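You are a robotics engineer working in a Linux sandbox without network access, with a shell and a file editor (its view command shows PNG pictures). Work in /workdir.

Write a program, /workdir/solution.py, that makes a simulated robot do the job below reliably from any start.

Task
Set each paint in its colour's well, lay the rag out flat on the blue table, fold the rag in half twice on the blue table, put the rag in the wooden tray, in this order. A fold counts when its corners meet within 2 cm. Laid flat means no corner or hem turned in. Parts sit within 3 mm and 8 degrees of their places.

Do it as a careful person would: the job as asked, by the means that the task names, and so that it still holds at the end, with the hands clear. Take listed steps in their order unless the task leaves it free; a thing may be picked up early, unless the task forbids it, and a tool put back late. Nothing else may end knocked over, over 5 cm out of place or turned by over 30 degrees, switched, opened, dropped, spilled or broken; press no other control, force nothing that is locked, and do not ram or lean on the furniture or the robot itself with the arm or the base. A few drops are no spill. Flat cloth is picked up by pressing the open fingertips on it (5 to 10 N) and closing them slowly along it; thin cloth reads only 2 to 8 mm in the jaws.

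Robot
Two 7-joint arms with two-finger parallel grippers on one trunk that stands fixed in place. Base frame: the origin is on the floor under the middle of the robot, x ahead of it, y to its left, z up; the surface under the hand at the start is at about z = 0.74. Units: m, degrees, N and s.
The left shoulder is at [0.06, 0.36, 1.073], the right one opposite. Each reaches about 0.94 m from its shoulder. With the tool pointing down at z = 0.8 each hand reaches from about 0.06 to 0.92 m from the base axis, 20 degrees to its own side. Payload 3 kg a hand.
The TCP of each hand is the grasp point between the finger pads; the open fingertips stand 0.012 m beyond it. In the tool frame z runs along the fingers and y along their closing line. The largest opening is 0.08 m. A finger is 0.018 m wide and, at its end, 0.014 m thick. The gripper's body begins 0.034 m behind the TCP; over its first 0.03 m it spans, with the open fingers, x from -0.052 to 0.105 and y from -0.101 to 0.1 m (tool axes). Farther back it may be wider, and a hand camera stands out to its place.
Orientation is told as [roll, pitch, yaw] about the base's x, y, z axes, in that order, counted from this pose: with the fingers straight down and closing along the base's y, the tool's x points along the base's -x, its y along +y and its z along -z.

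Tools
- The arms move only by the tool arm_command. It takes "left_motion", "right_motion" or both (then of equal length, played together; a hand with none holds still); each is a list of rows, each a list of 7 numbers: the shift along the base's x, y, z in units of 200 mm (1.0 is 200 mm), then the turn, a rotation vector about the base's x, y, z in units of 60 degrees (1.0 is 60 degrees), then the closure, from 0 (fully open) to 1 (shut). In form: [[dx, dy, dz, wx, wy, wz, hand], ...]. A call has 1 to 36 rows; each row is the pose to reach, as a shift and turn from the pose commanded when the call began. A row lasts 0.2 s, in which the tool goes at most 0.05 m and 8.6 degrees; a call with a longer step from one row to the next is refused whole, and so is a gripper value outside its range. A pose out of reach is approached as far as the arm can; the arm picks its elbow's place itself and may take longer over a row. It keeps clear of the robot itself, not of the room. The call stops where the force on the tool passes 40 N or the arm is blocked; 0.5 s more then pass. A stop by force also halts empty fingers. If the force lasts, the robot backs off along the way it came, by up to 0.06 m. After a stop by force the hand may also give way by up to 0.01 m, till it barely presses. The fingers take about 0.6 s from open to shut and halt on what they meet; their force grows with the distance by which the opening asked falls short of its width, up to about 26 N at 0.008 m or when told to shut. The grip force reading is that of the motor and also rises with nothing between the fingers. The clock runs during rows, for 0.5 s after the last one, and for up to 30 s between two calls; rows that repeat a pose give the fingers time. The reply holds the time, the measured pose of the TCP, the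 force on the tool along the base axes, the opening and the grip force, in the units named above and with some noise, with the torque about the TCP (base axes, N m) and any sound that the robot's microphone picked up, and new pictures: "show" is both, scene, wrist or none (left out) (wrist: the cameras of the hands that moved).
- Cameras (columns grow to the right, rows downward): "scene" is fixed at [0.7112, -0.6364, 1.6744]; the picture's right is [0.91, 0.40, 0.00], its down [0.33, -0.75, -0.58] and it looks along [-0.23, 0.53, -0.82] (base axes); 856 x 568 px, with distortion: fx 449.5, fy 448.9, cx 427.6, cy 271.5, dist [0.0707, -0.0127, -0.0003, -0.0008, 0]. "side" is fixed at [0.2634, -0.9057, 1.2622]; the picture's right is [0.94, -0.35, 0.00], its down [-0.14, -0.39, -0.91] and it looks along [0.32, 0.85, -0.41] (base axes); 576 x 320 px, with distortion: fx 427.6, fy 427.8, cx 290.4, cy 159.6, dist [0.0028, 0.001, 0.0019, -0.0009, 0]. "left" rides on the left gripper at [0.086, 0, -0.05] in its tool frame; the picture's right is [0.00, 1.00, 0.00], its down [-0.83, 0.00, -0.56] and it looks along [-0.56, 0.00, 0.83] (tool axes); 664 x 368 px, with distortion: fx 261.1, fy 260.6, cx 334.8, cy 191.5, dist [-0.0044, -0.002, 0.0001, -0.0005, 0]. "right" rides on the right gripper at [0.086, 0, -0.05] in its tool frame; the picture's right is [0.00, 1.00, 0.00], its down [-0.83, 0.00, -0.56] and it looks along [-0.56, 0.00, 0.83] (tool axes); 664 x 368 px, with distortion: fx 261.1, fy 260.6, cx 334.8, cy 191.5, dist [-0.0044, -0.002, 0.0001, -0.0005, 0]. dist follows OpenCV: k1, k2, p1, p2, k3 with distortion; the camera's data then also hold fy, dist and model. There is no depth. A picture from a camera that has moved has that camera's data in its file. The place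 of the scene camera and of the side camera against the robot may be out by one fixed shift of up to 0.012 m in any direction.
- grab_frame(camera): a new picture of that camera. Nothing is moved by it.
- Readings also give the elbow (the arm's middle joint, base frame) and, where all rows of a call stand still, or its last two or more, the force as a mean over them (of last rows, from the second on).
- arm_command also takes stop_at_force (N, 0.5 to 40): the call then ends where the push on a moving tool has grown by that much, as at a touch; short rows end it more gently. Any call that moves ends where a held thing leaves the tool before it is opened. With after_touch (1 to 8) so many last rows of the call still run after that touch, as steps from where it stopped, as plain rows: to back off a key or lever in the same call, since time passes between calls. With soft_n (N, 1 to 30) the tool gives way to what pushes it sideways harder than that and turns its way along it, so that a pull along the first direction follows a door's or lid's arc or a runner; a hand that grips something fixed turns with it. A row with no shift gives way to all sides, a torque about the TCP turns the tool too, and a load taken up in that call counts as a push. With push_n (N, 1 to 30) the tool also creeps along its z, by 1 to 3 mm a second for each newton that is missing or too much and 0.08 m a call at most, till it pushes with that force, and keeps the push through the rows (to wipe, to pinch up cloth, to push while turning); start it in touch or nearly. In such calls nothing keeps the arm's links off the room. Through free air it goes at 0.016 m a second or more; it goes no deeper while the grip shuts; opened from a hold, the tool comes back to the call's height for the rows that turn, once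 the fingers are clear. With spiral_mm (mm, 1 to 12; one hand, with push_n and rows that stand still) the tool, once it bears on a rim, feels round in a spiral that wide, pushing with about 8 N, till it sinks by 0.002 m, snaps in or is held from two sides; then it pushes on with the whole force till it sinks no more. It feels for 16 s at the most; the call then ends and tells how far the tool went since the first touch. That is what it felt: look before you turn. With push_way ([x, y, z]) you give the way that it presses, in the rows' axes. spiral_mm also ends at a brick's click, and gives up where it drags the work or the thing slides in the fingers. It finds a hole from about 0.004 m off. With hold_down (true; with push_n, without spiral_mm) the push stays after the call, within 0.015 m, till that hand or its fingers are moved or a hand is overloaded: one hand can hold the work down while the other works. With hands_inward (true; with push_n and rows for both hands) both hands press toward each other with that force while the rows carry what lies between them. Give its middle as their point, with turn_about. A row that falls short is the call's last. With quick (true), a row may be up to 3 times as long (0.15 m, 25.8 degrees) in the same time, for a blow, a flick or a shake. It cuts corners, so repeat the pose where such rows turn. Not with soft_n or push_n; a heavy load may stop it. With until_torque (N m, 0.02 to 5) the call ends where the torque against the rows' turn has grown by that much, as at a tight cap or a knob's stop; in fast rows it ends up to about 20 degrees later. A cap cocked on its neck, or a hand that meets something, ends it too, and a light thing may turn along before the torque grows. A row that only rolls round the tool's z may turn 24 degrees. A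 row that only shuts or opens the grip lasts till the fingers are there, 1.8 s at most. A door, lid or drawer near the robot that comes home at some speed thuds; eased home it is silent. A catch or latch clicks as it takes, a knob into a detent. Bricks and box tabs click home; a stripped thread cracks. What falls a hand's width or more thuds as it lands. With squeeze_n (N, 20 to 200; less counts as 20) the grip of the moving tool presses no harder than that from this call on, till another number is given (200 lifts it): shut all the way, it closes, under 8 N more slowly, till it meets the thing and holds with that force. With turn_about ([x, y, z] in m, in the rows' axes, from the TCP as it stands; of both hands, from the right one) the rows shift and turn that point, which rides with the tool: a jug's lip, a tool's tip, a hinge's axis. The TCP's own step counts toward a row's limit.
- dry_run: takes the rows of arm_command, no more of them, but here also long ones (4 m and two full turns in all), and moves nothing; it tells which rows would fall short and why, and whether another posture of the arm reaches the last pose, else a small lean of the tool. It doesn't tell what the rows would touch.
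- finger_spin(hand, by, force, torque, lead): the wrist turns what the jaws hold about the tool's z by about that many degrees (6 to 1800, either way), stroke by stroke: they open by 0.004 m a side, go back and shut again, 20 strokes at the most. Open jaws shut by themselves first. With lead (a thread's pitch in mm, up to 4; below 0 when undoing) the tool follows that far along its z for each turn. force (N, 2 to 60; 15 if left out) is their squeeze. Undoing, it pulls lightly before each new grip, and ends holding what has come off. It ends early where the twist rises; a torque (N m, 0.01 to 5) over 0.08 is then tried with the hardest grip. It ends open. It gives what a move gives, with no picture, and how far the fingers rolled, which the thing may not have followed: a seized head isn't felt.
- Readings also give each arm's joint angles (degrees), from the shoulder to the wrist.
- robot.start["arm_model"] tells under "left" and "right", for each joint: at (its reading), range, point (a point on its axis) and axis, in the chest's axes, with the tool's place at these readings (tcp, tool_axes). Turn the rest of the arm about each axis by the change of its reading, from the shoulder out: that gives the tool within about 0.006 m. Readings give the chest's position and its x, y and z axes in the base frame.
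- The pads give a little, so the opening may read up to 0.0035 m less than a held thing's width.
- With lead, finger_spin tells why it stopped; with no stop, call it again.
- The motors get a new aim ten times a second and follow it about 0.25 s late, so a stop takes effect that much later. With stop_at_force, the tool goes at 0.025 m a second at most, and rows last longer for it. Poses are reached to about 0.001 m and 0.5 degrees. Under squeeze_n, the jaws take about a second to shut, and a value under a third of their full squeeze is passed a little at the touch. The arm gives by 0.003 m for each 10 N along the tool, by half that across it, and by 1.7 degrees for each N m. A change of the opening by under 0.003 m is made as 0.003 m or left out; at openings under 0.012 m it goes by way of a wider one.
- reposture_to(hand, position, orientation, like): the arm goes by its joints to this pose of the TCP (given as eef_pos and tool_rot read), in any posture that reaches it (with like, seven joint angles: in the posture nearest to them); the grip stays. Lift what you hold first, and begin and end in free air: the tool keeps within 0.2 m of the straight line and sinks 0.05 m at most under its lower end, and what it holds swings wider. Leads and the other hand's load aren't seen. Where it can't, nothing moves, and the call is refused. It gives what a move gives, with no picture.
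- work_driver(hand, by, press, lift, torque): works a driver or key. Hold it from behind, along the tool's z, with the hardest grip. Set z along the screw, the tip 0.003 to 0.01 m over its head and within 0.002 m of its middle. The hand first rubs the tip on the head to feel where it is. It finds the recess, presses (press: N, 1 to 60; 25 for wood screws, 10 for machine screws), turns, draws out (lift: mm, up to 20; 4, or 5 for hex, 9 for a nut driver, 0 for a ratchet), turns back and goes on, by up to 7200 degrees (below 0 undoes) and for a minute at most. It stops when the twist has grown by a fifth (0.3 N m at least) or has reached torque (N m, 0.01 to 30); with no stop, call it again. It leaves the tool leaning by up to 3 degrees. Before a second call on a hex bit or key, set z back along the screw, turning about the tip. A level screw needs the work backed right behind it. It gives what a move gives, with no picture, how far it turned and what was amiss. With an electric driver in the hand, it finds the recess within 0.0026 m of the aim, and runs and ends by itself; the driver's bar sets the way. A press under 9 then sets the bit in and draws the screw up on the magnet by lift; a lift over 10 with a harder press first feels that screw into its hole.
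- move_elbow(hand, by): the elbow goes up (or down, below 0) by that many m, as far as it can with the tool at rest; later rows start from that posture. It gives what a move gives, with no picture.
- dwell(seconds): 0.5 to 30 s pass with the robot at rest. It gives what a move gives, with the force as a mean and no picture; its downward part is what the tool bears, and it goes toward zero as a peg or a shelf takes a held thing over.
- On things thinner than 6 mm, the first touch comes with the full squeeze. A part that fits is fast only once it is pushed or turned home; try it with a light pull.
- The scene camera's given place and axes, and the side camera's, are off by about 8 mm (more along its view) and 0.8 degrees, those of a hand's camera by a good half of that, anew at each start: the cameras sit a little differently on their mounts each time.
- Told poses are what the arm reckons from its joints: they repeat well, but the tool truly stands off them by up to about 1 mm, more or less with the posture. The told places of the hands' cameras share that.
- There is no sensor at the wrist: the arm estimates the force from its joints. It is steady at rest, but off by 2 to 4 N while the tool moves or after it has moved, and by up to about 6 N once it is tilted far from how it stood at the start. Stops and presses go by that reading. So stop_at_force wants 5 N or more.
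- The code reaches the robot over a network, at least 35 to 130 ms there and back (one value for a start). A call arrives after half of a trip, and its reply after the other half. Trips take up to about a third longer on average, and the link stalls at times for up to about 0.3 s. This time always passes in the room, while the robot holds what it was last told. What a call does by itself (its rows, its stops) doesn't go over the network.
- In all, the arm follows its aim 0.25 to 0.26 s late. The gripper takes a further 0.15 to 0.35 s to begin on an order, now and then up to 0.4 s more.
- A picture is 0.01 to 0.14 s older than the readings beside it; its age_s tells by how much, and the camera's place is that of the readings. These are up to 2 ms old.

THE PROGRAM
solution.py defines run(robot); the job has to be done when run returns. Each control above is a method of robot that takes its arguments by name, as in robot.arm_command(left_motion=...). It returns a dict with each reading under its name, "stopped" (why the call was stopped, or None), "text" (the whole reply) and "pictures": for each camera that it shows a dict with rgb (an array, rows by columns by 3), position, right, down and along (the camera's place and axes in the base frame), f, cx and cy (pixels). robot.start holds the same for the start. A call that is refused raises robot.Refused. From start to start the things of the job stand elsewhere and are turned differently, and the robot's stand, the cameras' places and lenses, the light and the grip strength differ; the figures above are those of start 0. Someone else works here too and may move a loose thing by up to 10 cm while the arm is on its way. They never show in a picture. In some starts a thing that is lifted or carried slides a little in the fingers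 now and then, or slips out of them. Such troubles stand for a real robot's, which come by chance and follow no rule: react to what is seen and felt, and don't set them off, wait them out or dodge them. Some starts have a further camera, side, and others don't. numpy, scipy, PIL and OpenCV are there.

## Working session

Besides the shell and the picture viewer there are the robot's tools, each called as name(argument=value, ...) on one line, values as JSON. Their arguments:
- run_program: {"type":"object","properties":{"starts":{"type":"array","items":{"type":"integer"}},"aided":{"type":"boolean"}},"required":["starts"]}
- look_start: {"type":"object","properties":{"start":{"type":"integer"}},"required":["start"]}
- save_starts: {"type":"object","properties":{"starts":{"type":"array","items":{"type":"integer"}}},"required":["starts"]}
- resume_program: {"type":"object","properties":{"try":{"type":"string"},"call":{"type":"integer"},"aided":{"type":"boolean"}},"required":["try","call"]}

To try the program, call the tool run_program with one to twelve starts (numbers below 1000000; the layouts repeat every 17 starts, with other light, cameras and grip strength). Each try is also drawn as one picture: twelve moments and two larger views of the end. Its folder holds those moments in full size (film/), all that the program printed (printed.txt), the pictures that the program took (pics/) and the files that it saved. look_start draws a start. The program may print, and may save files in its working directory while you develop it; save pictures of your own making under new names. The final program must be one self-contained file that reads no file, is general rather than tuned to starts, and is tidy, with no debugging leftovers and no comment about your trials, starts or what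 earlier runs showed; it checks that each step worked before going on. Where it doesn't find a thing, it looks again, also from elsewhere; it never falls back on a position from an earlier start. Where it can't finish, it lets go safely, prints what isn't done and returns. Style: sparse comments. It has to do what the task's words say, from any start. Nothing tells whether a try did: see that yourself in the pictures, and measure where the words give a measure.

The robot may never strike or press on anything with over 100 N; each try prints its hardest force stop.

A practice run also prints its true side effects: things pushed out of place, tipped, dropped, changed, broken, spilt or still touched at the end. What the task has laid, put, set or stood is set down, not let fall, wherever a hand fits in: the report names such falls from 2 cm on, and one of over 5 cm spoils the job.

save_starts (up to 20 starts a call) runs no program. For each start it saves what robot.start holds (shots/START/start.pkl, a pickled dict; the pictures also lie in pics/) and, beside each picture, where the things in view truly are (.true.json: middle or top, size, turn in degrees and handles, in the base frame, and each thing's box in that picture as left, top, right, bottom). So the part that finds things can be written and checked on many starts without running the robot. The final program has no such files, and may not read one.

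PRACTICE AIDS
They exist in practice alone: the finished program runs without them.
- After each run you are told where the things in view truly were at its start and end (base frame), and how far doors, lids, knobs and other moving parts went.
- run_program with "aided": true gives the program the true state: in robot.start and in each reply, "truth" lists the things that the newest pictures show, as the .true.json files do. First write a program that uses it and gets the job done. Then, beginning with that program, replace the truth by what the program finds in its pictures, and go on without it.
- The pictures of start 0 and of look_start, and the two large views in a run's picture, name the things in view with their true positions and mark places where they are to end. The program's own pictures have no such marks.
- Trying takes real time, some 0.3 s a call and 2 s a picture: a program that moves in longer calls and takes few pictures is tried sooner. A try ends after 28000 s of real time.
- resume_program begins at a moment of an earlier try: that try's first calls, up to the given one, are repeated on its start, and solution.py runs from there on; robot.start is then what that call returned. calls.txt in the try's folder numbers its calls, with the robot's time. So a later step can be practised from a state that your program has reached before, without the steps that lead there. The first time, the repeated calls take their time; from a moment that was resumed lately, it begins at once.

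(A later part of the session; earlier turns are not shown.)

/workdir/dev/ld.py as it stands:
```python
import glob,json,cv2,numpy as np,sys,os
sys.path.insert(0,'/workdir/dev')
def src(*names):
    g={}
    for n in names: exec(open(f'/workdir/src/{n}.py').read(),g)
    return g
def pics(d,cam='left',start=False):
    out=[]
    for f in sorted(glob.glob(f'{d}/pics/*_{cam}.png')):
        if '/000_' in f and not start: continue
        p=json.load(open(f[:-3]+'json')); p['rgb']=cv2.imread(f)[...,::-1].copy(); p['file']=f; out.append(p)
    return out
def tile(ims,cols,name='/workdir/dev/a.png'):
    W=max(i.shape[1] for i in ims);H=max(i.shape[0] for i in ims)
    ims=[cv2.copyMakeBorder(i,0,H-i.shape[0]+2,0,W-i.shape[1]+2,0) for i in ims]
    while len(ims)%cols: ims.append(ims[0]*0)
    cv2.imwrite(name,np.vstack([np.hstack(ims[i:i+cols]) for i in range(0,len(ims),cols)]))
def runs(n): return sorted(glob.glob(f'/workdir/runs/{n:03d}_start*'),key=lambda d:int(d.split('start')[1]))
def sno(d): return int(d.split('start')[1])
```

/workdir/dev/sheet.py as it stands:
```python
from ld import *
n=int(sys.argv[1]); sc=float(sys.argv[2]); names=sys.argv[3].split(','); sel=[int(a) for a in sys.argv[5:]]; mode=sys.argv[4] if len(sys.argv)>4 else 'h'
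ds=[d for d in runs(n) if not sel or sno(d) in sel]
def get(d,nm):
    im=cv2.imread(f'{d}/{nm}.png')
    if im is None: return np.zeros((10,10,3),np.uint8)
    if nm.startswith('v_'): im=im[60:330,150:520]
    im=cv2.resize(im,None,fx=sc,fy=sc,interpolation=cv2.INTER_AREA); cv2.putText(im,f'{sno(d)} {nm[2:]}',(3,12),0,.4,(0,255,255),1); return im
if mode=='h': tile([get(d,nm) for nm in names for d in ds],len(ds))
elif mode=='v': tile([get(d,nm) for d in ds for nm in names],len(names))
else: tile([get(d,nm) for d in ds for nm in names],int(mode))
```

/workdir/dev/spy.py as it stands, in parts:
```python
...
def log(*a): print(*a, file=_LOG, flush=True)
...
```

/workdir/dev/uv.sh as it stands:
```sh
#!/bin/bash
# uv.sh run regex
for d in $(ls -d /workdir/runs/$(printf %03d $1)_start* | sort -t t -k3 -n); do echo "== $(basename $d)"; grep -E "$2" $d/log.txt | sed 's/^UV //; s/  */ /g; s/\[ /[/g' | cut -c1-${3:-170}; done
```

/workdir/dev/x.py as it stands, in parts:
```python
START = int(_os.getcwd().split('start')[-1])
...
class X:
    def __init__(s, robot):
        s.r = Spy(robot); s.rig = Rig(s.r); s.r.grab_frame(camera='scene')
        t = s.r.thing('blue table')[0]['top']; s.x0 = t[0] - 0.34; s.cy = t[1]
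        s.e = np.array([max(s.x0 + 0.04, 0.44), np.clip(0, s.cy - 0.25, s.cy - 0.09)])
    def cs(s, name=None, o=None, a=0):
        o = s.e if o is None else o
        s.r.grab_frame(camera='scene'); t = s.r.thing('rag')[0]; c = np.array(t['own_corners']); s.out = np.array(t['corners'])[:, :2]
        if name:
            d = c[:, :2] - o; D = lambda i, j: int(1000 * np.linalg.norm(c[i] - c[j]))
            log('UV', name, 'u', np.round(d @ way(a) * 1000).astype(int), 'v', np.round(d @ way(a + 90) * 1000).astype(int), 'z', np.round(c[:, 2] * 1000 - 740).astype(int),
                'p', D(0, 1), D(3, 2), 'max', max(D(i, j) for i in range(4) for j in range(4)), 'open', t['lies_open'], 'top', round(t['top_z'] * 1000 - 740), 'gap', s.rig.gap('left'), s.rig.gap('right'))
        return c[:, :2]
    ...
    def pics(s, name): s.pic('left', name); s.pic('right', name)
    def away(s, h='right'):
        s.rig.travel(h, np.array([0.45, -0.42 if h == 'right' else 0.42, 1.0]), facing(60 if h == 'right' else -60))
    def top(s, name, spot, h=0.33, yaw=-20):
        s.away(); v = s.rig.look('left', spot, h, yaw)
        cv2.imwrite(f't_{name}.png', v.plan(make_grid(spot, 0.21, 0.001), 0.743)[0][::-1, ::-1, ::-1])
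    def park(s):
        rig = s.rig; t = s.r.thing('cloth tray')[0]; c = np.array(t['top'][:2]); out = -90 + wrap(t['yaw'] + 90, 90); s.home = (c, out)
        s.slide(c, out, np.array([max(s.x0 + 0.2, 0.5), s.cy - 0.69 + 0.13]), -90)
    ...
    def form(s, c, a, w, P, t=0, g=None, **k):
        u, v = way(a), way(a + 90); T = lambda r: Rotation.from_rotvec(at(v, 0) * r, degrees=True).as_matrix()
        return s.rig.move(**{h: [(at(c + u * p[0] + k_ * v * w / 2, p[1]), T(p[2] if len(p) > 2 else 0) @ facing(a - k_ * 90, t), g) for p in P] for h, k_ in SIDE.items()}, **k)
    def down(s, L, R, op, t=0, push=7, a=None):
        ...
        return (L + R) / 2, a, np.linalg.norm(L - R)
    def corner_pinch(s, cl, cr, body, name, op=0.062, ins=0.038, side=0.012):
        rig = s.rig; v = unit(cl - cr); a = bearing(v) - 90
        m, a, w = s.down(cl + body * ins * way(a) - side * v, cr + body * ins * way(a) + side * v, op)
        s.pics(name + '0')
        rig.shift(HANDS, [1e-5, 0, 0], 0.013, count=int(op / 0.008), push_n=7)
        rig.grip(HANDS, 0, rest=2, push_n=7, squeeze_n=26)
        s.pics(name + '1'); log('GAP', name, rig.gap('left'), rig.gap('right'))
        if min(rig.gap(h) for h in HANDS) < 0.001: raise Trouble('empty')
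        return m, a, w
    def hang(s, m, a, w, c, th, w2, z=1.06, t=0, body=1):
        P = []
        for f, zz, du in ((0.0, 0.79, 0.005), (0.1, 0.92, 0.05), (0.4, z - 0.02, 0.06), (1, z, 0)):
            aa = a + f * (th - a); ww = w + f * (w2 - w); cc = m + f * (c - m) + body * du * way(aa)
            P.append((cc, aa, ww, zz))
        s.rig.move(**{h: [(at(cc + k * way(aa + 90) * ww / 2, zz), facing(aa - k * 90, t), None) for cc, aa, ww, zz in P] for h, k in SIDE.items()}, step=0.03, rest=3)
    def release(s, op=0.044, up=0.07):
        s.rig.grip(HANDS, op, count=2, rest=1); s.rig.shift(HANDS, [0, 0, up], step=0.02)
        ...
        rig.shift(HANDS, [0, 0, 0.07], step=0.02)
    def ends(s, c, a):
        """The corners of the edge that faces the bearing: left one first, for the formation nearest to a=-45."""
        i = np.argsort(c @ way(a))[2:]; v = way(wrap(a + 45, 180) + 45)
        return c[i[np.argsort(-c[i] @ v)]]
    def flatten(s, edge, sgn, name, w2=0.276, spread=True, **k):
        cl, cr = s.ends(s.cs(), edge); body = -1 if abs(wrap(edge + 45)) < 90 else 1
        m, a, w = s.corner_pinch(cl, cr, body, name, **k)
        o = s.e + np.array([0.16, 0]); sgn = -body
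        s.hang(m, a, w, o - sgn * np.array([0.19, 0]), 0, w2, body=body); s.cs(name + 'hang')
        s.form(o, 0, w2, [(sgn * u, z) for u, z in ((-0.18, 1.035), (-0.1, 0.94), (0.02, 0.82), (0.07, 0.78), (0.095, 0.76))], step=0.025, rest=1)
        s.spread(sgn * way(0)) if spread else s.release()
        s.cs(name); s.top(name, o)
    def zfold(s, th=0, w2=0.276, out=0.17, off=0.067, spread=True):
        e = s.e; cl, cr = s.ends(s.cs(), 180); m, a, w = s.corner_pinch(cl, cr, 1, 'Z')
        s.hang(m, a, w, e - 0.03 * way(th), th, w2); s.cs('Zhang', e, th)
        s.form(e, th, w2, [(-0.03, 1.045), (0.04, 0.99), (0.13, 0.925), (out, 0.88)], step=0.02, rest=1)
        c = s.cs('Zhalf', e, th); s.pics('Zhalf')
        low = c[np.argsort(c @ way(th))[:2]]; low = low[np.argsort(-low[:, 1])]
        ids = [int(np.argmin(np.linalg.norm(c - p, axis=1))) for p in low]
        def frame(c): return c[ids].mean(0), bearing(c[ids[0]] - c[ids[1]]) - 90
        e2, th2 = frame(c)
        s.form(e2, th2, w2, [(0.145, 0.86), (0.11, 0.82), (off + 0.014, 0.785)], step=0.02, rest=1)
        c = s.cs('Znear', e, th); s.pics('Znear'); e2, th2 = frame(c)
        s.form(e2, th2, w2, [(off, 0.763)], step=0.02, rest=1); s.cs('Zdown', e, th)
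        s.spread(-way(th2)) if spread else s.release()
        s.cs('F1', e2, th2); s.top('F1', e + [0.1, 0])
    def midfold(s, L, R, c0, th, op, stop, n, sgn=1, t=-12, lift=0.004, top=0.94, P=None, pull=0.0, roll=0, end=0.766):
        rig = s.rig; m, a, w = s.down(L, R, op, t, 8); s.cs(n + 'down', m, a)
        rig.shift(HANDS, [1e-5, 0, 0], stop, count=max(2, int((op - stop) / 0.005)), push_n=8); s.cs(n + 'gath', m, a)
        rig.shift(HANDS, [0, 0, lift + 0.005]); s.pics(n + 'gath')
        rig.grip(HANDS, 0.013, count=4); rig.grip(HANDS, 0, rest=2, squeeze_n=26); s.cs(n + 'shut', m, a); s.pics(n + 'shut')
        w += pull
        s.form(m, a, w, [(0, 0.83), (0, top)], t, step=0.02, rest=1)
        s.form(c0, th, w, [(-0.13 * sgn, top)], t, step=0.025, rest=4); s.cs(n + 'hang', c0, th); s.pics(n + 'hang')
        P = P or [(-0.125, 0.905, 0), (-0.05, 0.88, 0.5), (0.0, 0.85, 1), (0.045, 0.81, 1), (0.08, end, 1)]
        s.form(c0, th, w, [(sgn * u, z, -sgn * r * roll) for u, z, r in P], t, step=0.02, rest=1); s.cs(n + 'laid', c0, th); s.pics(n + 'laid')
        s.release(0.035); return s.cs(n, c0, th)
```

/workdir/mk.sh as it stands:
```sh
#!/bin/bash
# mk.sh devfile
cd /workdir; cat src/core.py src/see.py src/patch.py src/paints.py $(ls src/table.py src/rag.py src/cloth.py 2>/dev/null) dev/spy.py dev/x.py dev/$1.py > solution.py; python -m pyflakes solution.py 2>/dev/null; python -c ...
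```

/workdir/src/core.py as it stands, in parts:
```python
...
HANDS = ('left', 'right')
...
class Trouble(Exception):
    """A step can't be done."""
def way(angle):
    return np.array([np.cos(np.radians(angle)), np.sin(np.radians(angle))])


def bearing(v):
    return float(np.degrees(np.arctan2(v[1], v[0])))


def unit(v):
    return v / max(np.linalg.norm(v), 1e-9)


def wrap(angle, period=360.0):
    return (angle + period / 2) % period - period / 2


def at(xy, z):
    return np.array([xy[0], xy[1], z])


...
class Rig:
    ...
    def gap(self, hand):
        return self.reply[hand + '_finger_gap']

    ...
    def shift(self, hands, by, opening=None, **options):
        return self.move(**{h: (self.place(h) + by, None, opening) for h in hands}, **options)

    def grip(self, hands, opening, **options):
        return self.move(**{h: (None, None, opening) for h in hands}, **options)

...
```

View /workdir/dev/a.png

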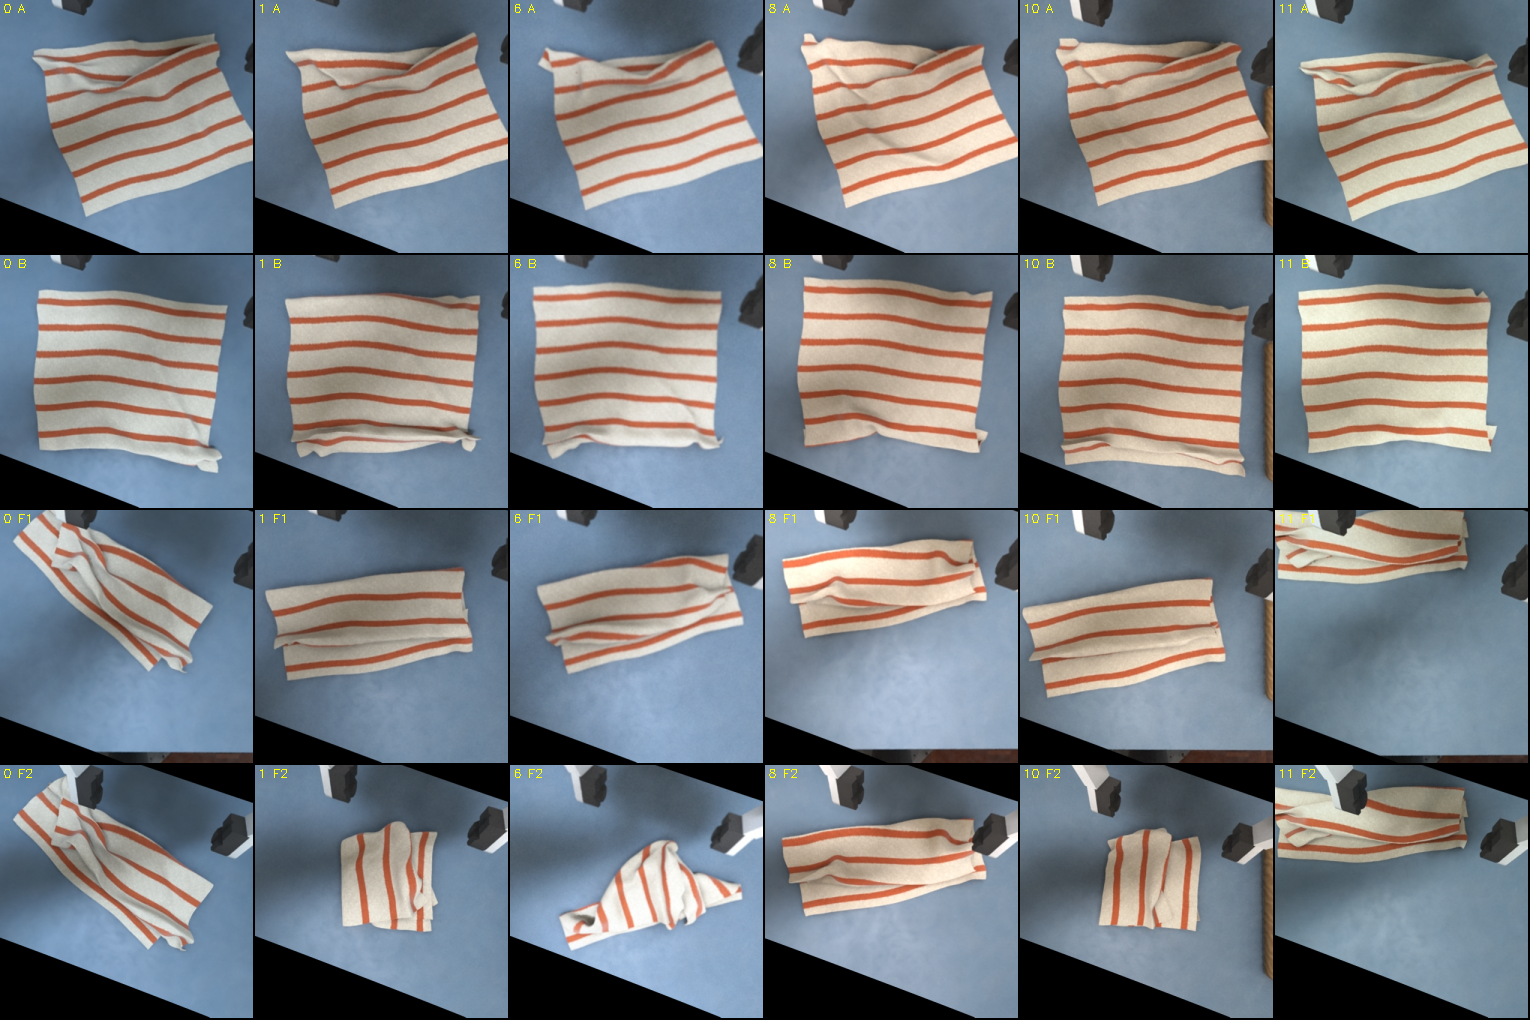

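```bash
cd /workdir && python dev/sheet.py 36 0.9 v_B0_l,v_B1_l,v_B0_r,v_B1_r,v_Znear_l v 1 8 10 11; grep -A12 "GAP B" runs/036_start8/log.txt | cut -c1-170; grep -B22 "GAP B" runs/036_start8/log.txt | cut -c1-170
```

```text
GAP B 0.0023 0.0027
#47 t=85.3 (31s) 21 
    l [0.7892, 0.1381, 1.0565] [-0.2, 0.4, -89.8] F=[1.1, 0.8, -0.6] gap=0.0023 gf=26.8 q=[6, 47, 21, 52, -16, 84, -67]
    r [0.7899, -0.1382, 1.0571] [0.2, 0.2, 90.3] F=[-1.1, 0.4, 0.9] gap=0.0025 gf=27.0 q=[17, 46, -1, 52, 0, 83, -74]
#48 pic scene
UV Bhang u [344 385 360 341] v [-152 -152  143  149] z [291  70  33 291] p 224 258 max 392 open 0.13 top 328 gap 0.0023 0.0025
#49 t=89.8 (20s) 19 
    l [0.5053, 0.1381, 0.7606] [-0.1, -0.3, -90.3] F=[0.6, 1.8, -0.9] gap=0.0023 gf=27.8 q=[6, 30, 16, 134, -25, 18, -46]
    r [0.5051, -0.1376, 0.7605] [0.0, -0.1, 90.0] F=[1.4, -0.5, 3.5] gap=0.0025 gf=27.2 q=[28, 28, -1, 135, 2, 16, -65]
#50 t=91.4 (5s) 5 push_n=4
    l [0.5055, 0.1376, 0.7541] [0.0, -0.4, -90.3] F=[0.4, 1.8, 3.8] gap=0.0023 gf=27.3 q=[7, 31, 16, 134, -26, 18, -45]
    r [0.505, -0.1377, 0.7596] [0.0, -0.1, 89.9] F=[1.1, -1.1, 2.9] gap=0.0025 gf=26.9 q=[28, 28, -1, 135, 2, 16, -65]
#51 t=93.3 (7s) 7 push_n=4
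    l [0.4996, 0.0783, 0.7744] [0.1, 0.1, -72.5] F=[1.6, 1.6, -0.5] gap=0.0619 gf=0.0 q=[13, 30, 17, 130, -22, 22, -24]
    r [0.5876, -0.2045, 0.7749] [-0.1, 0.0, 107.2] F=[0.5, -0.2, 1.6] gap=0.063 gf=0.0 q=[17, 31, -1, 126, 1, 23, -91]
#38 t=67.3 (3s) 1 stop_at_force=6
    l [0.5003, 0.0783, 0.754] [-0.3, -0.1, -73.0] F=[1.2, 2.1, 0.3] gap=0.0619 gf=0.4 q=[14, 33, 15, 129, -24, 20, -24]
    STOP stopped in row 1 (left hand): the force on the tool changed by as much as was asked; the commanded pose now lies on the row's line, as far along as the tool got
#39 t=69.1 (4s) 1 stop_at_force=6
    r [0.5878, -0.2043, 0.7541] [-0.1, 0.0, 107.3] F=[-0.4, 0.9, 2.2] gap=0.0613 gf=0.2 q=[17, 34, 0, 125, 0, 21, -91]
    STOP stopped in row 1 (right hand): the force on the tool changed by as much as was asked; the commanded pose now lies on the row's line, as far along as the tool got
#40 t=70.1 (2s) 2 push_n=7
    l [0.5011, 0.0774, 0.7532] [0.0, -0.2, -73.0] F=[-0.7, 3.4, 8.5] gap=0.0617 gf=0.1 q=[14, 33, 15, 129, -24, 20, -24]
    r [0.588, -0.2041, 0.7538] [-0.1, 0.0, 107.3] F=[-1.8, -1.0, 7.9] gap=0.0613 gf=0.7 q=[17, 34, 0, 124, 0, 21, -91]
#41 pic left
#42 pic right
#43 t=78.3 (31s) 7 push_n=7
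    l [0.5013, 0.077, 0.7537] [-0.2, -0.4, -73.1] F=[0.0, 1.1, 0.5] gap=0.0122 gf=0.1 q=[14, 33, 15, 129, -24, 20, -24]
    r [0.5883, -0.2045, 0.754] [-0.1, -0.2, 107.2] F=[-1.5, 0.7, 2.6] gap=0.012 gf=0.4 q=[16, 34, 0, 124, 0, 21, -91]
    STOP stopped in row 7 (left hand): the held thing left the tool; the commanded pose is now the measured one
#44 t=80.4 (14s) 3 push_n=7 squeeze_n=26
    l [0.5019, 0.0767, 0.7535] [0.0, -0.5, -73.1] F=[1.9, 0.6, 4.7] gap=0.0023 gf=27.1 q=[14, 33, 15, 129, -24, 20, -24]
    r [0.5887, -0.2043, 0.7542] [-0.5, -0.3, 107.2] F=[-2.2, 0.5, 6.7] gap=0.0027 gf=28.3 q=[16, 34, 0, 125, 0, 21, -91]
#45 pic left
#46 pic right
GAP B 0.0023 0.0027
```

View /workdir/dev/a.png

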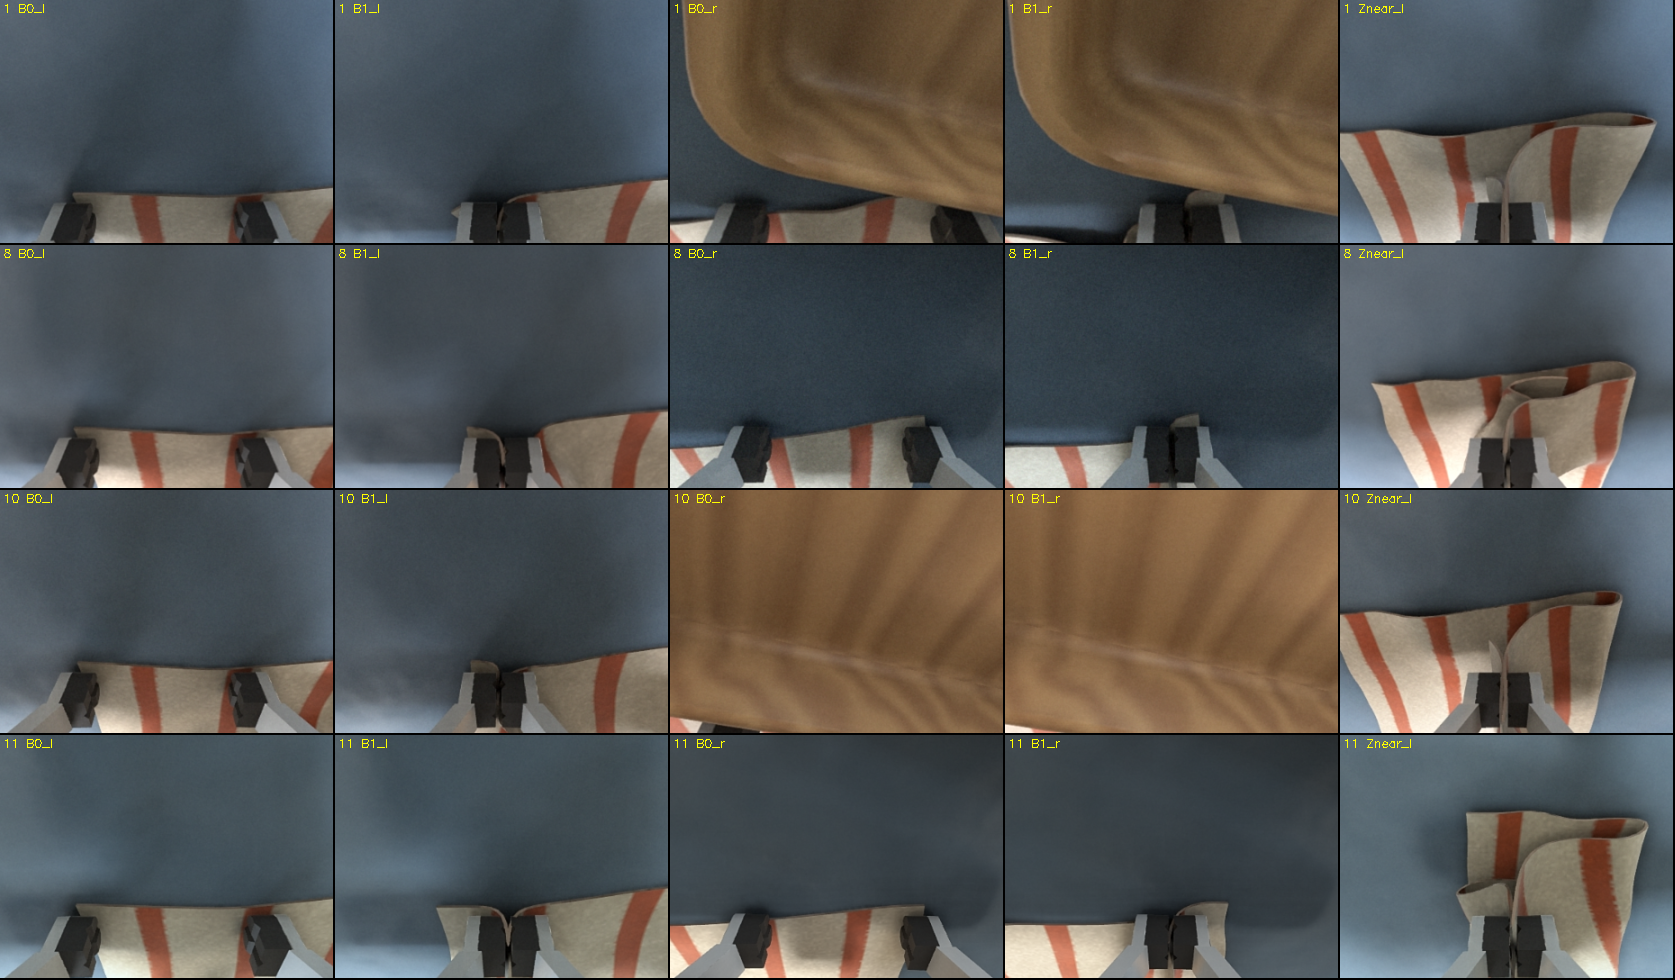

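```bash
cd /workdir && grep -B3 -A1 -m2 "out of reach" runs/036_start10/log.txt | cut -c1-220
python - <<'E'
import re
s=open('/workdir/dev/x.py').read()
a=s.index("    def corner_pinch"); b=s.index("    def hang(")
s=s[:a]+'''    def corner_pinch(s, cl, cr, body, name, op=0.044, ins=0.018, side=0.012, sweep=0, rows=6, t=0, sl=None, lift=0, stop=0.013):
        rig = s.rig; v = unit(cl - cr); a = bearing(v) - 90; sl = (side, side) if sl is None else sl
        m, a, w = s.down(cl + body * ins * way(a) - sl[0] * v, cr + body * ins * way(a) + sl[1] * v, op, t)
        s.pics(name + '0'); d = body * sweep * (op - stop) / 2 * way(a)
        rig.shift(HANDS, at(d + 1e-5, 0), stop, count=rows, push_n=7)
        if lift:
            s.pics(name + 'g'); rig.shift(HANDS, [0, 0, lift + 0.005]); rig.grip(HANDS, 0.013, count=3); rig.grip(HANDS, 0, rest=2, squeeze_n=26)
        else: rig.grip(HANDS, 0, rest=2, push_n=7, squeeze_n=26)
        s.pics(name + '1'); log('GAP', name, rig.gap('left'), rig.gap('right'))
        if min(rig.gap(h) for h in HANDS) < 0.001: raise Trouble('empty')
        return m + d, a, w
'''+s[b:]
a=s.index("    def ends("); b=s.index("    def midfold(")
s=s[:a]+'''    def ends(s, c, a):
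        i = np.argsort(c @ way(a))[2:]; v = way(wrap(a, 180) + 90)
        return c[i[np.argsort(-c[i] @ v)]]
    def flatten(s, edge, th, L, name, **k):
        cl, cr = s.ends(s.cs(), edge); body = -1 if abs(wrap(edge)) < 90 else 1; w2 = 0.62 - L - 0.024
        m, a, w = s.corner_pinch(cl, cr, body, name, **k)
        o = s.o; sgn = -body; zt = 0.712 + L
        s.hang(m, a, w, o - sgn * 0.19 * way(th), th, w2, z=zt + 0.04, body=body); s.cs(name + 'hang', o, th)
        s.form(o, th, w2, [(sgn * u, z) for u, z in ((-0.18, zt + 0.02), (-0.1, zt - 0.08), (0.04, 0.83), (0.1, 0.78), (0.135, 0.759))], step=0.025, rest=1)
        s.release(); s.cs(name, o, th); s.top(name, o)
    def zlay(s, m, a, w, e, th, L, w2, name, body, off=0.018, t=0, n=2):
        """e: where the corners are to meet; the fold lies toward body*way(th)."""
        zt = 0.712 + L; F = lambda P: [(body * u, z) for u, z in P]
        s.hang(m, a, w, e - body * 0.03 * way(th), th, w2, z=zt + 0.04, body=body, t=t); s.cs(name + 'hang', e, th)
        s.form(e, th, w2, F([(-0.03, zt + 0.02), (0.04, zt - 0.03), (0.13, zt - 0.095), (L / 2 + 0.01, zt - L / 2 + 0.025)]), t, step=0.02, rest=1)
        c = s.cs(name + 'half', e, th); s.pics(name + 'half')
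        ids = np.argsort(body * c @ way(th))[:2]; ids = ids[np.argsort(-c[ids] @ way(th + 90))]
        def frame(c):
            if n == 2: return c[ids].mean(0), bearing(c[ids[0]] - c[ids[1]]) - 90
            return c[ids].mean(0) + s.hem * (w2 / 2 + 0.014) * way(th - 90), th
        e2, th2 = frame(c)
        s.form(e2, th2, w2, F([(L / 2 - 0.03, 0.875), (0.085, 0.835), (0.05, 0.795), (off + 0.01, 0.774)]), t, step=0.02, rest=1)
        c = s.cs(name + 'near', e, th); s.pics(name + 'near'); e2, th2 = frame(c)
        s.form(e2, th2, w2, F([(off, 0.761 if n == 2 else 0.767)]), t, step=0.02, rest=1); s.cs(name + 'down', e, th)
        s.release(); s.cs(name, e2, th2); s.top(name, e + body * 0.08 * way(th))
    def zfold(s, edge, th, L, **k):
        cl, cr = s.ends(s.cs(), edge); body = -1 if abs(wrap(edge)) < 90 else 1
        m, a, w = s.corner_pinch(cl, cr, body, 'Z', **k)
        s.zlay(m, a, w, s.o - body * 0.08 * way(th), th, L, 0.62 - L - 0.024, 'F1', body)
'''+s[b:]
s=s.replace("np.clip(0, s.cy - 0.25, s.cy - 0.09)])","np.clip(0, s.cy - 0.17, s.cy - 0.12)]); s.o = s.e + [0.16, 0]")
open('/workdir/dev/x.py','w').write(s)
E
cat > dev/q1.py <<'E'

def run(robot):
    x = X(robot); rig = x.rig; k = START // 17 % 12
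    x.away('left'); x.park()
    pk = [dict(), dict(op=0.056, ins=0.022), dict(op=0.056, ins=0.022, sweep=1), dict(rows=1)][k % 4]
    P = k // 4 < 2
    if P:
        x.flatten(0, 45, 0.30, 'A', **pk); x.flatten(135, 0, 0.32, 'B', **pk); x.zfold(180, 45, 0.32, **pk); W, L = 0.16, 0.30
    else:
        x.flatten(0, 0, 0.30, 'A', **pk); x.flatten(180, 0, 0.30, 'B', **pk); x.zfold(180, 45, 0.30, **pk); W, L = 0.15, 0.32
    c = x.cs(); i = np.argsort(c @ way(-45)); S = c.mean(0); u = unit(c[i[2:]].sum(0) - c[i[:2]].sum(0)); a = bearing(u); v = way(a + 90)
    W = np.sort((x.out - S) @ v)[2:].mean(); log('W', W)
    if P:
        op, stop = [(0.06, 0.034), (0.06, 0.026)][k // 4]; du = -0.01
        x.midfold(S + (W - 0.016) * v + du * u, S + 0.014 * v + du * u, x.o, 0, op, stop, 'F2')
        x.top('F2', x.o, 0.25)
    else:
        end = c[i[2:]]; E = S + u * np.max((end - S) @ u); x.hem = -1
        kw = [dict(sweep=1), dict(sweep=1, stop=0.03, lift=0.004), dict(stop=0.03, lift=0.004), dict(sweep=1, stop=0.022, lift=0.004)][k % 4]
        m, a, w = x.corner_pinch(E + W * v, E, -1, 'Y', op=0.056, ins=0.022, t=-12, sl=(0.016, 0.014), **kw)
        x.zlay(m, a, w, x.o + [0.08, 0], 0, L, w, 'F2', -1, t=-12, n=4)
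E
./mk.sh q1
```

```text
    r [0.4177, 0.2104, 0.8595] [0.0, 0.2, -9.8] F=[-0.6, 0.4, 0.2] gap=0.063 gf=0.1 q=[46, 37, 14, 98, -11, 46, 74]
#11 t=19.2 (1s) move_elbow hand=left by=0.2
    l [0.7382, 0.1575, 0.8603] [0.2, 0.2, 170.7] F=[0.4, -0.3, 0.2] gap=0.0621 gf=0.1 q=[11, 42, 7, 88, -6, 50, -170]
    TEXT left hand out of reach, approached as far as the arm can: row 1
#12 t=20.1 (2s) move_elbow hand=right by=0.2
    r [0.4177, 0.2104, 0.8596] [0.1, 0.1, -9.8] F=[-0.5, 0.2, 0.4] gap=0.063 gf=0.1 q=[46, 37, 14, 98, -11, 46, 74]
    TEXT right hand out of reach, approached as far as the arm can: row 1
#13 t=21.4 (1s) 4 
```

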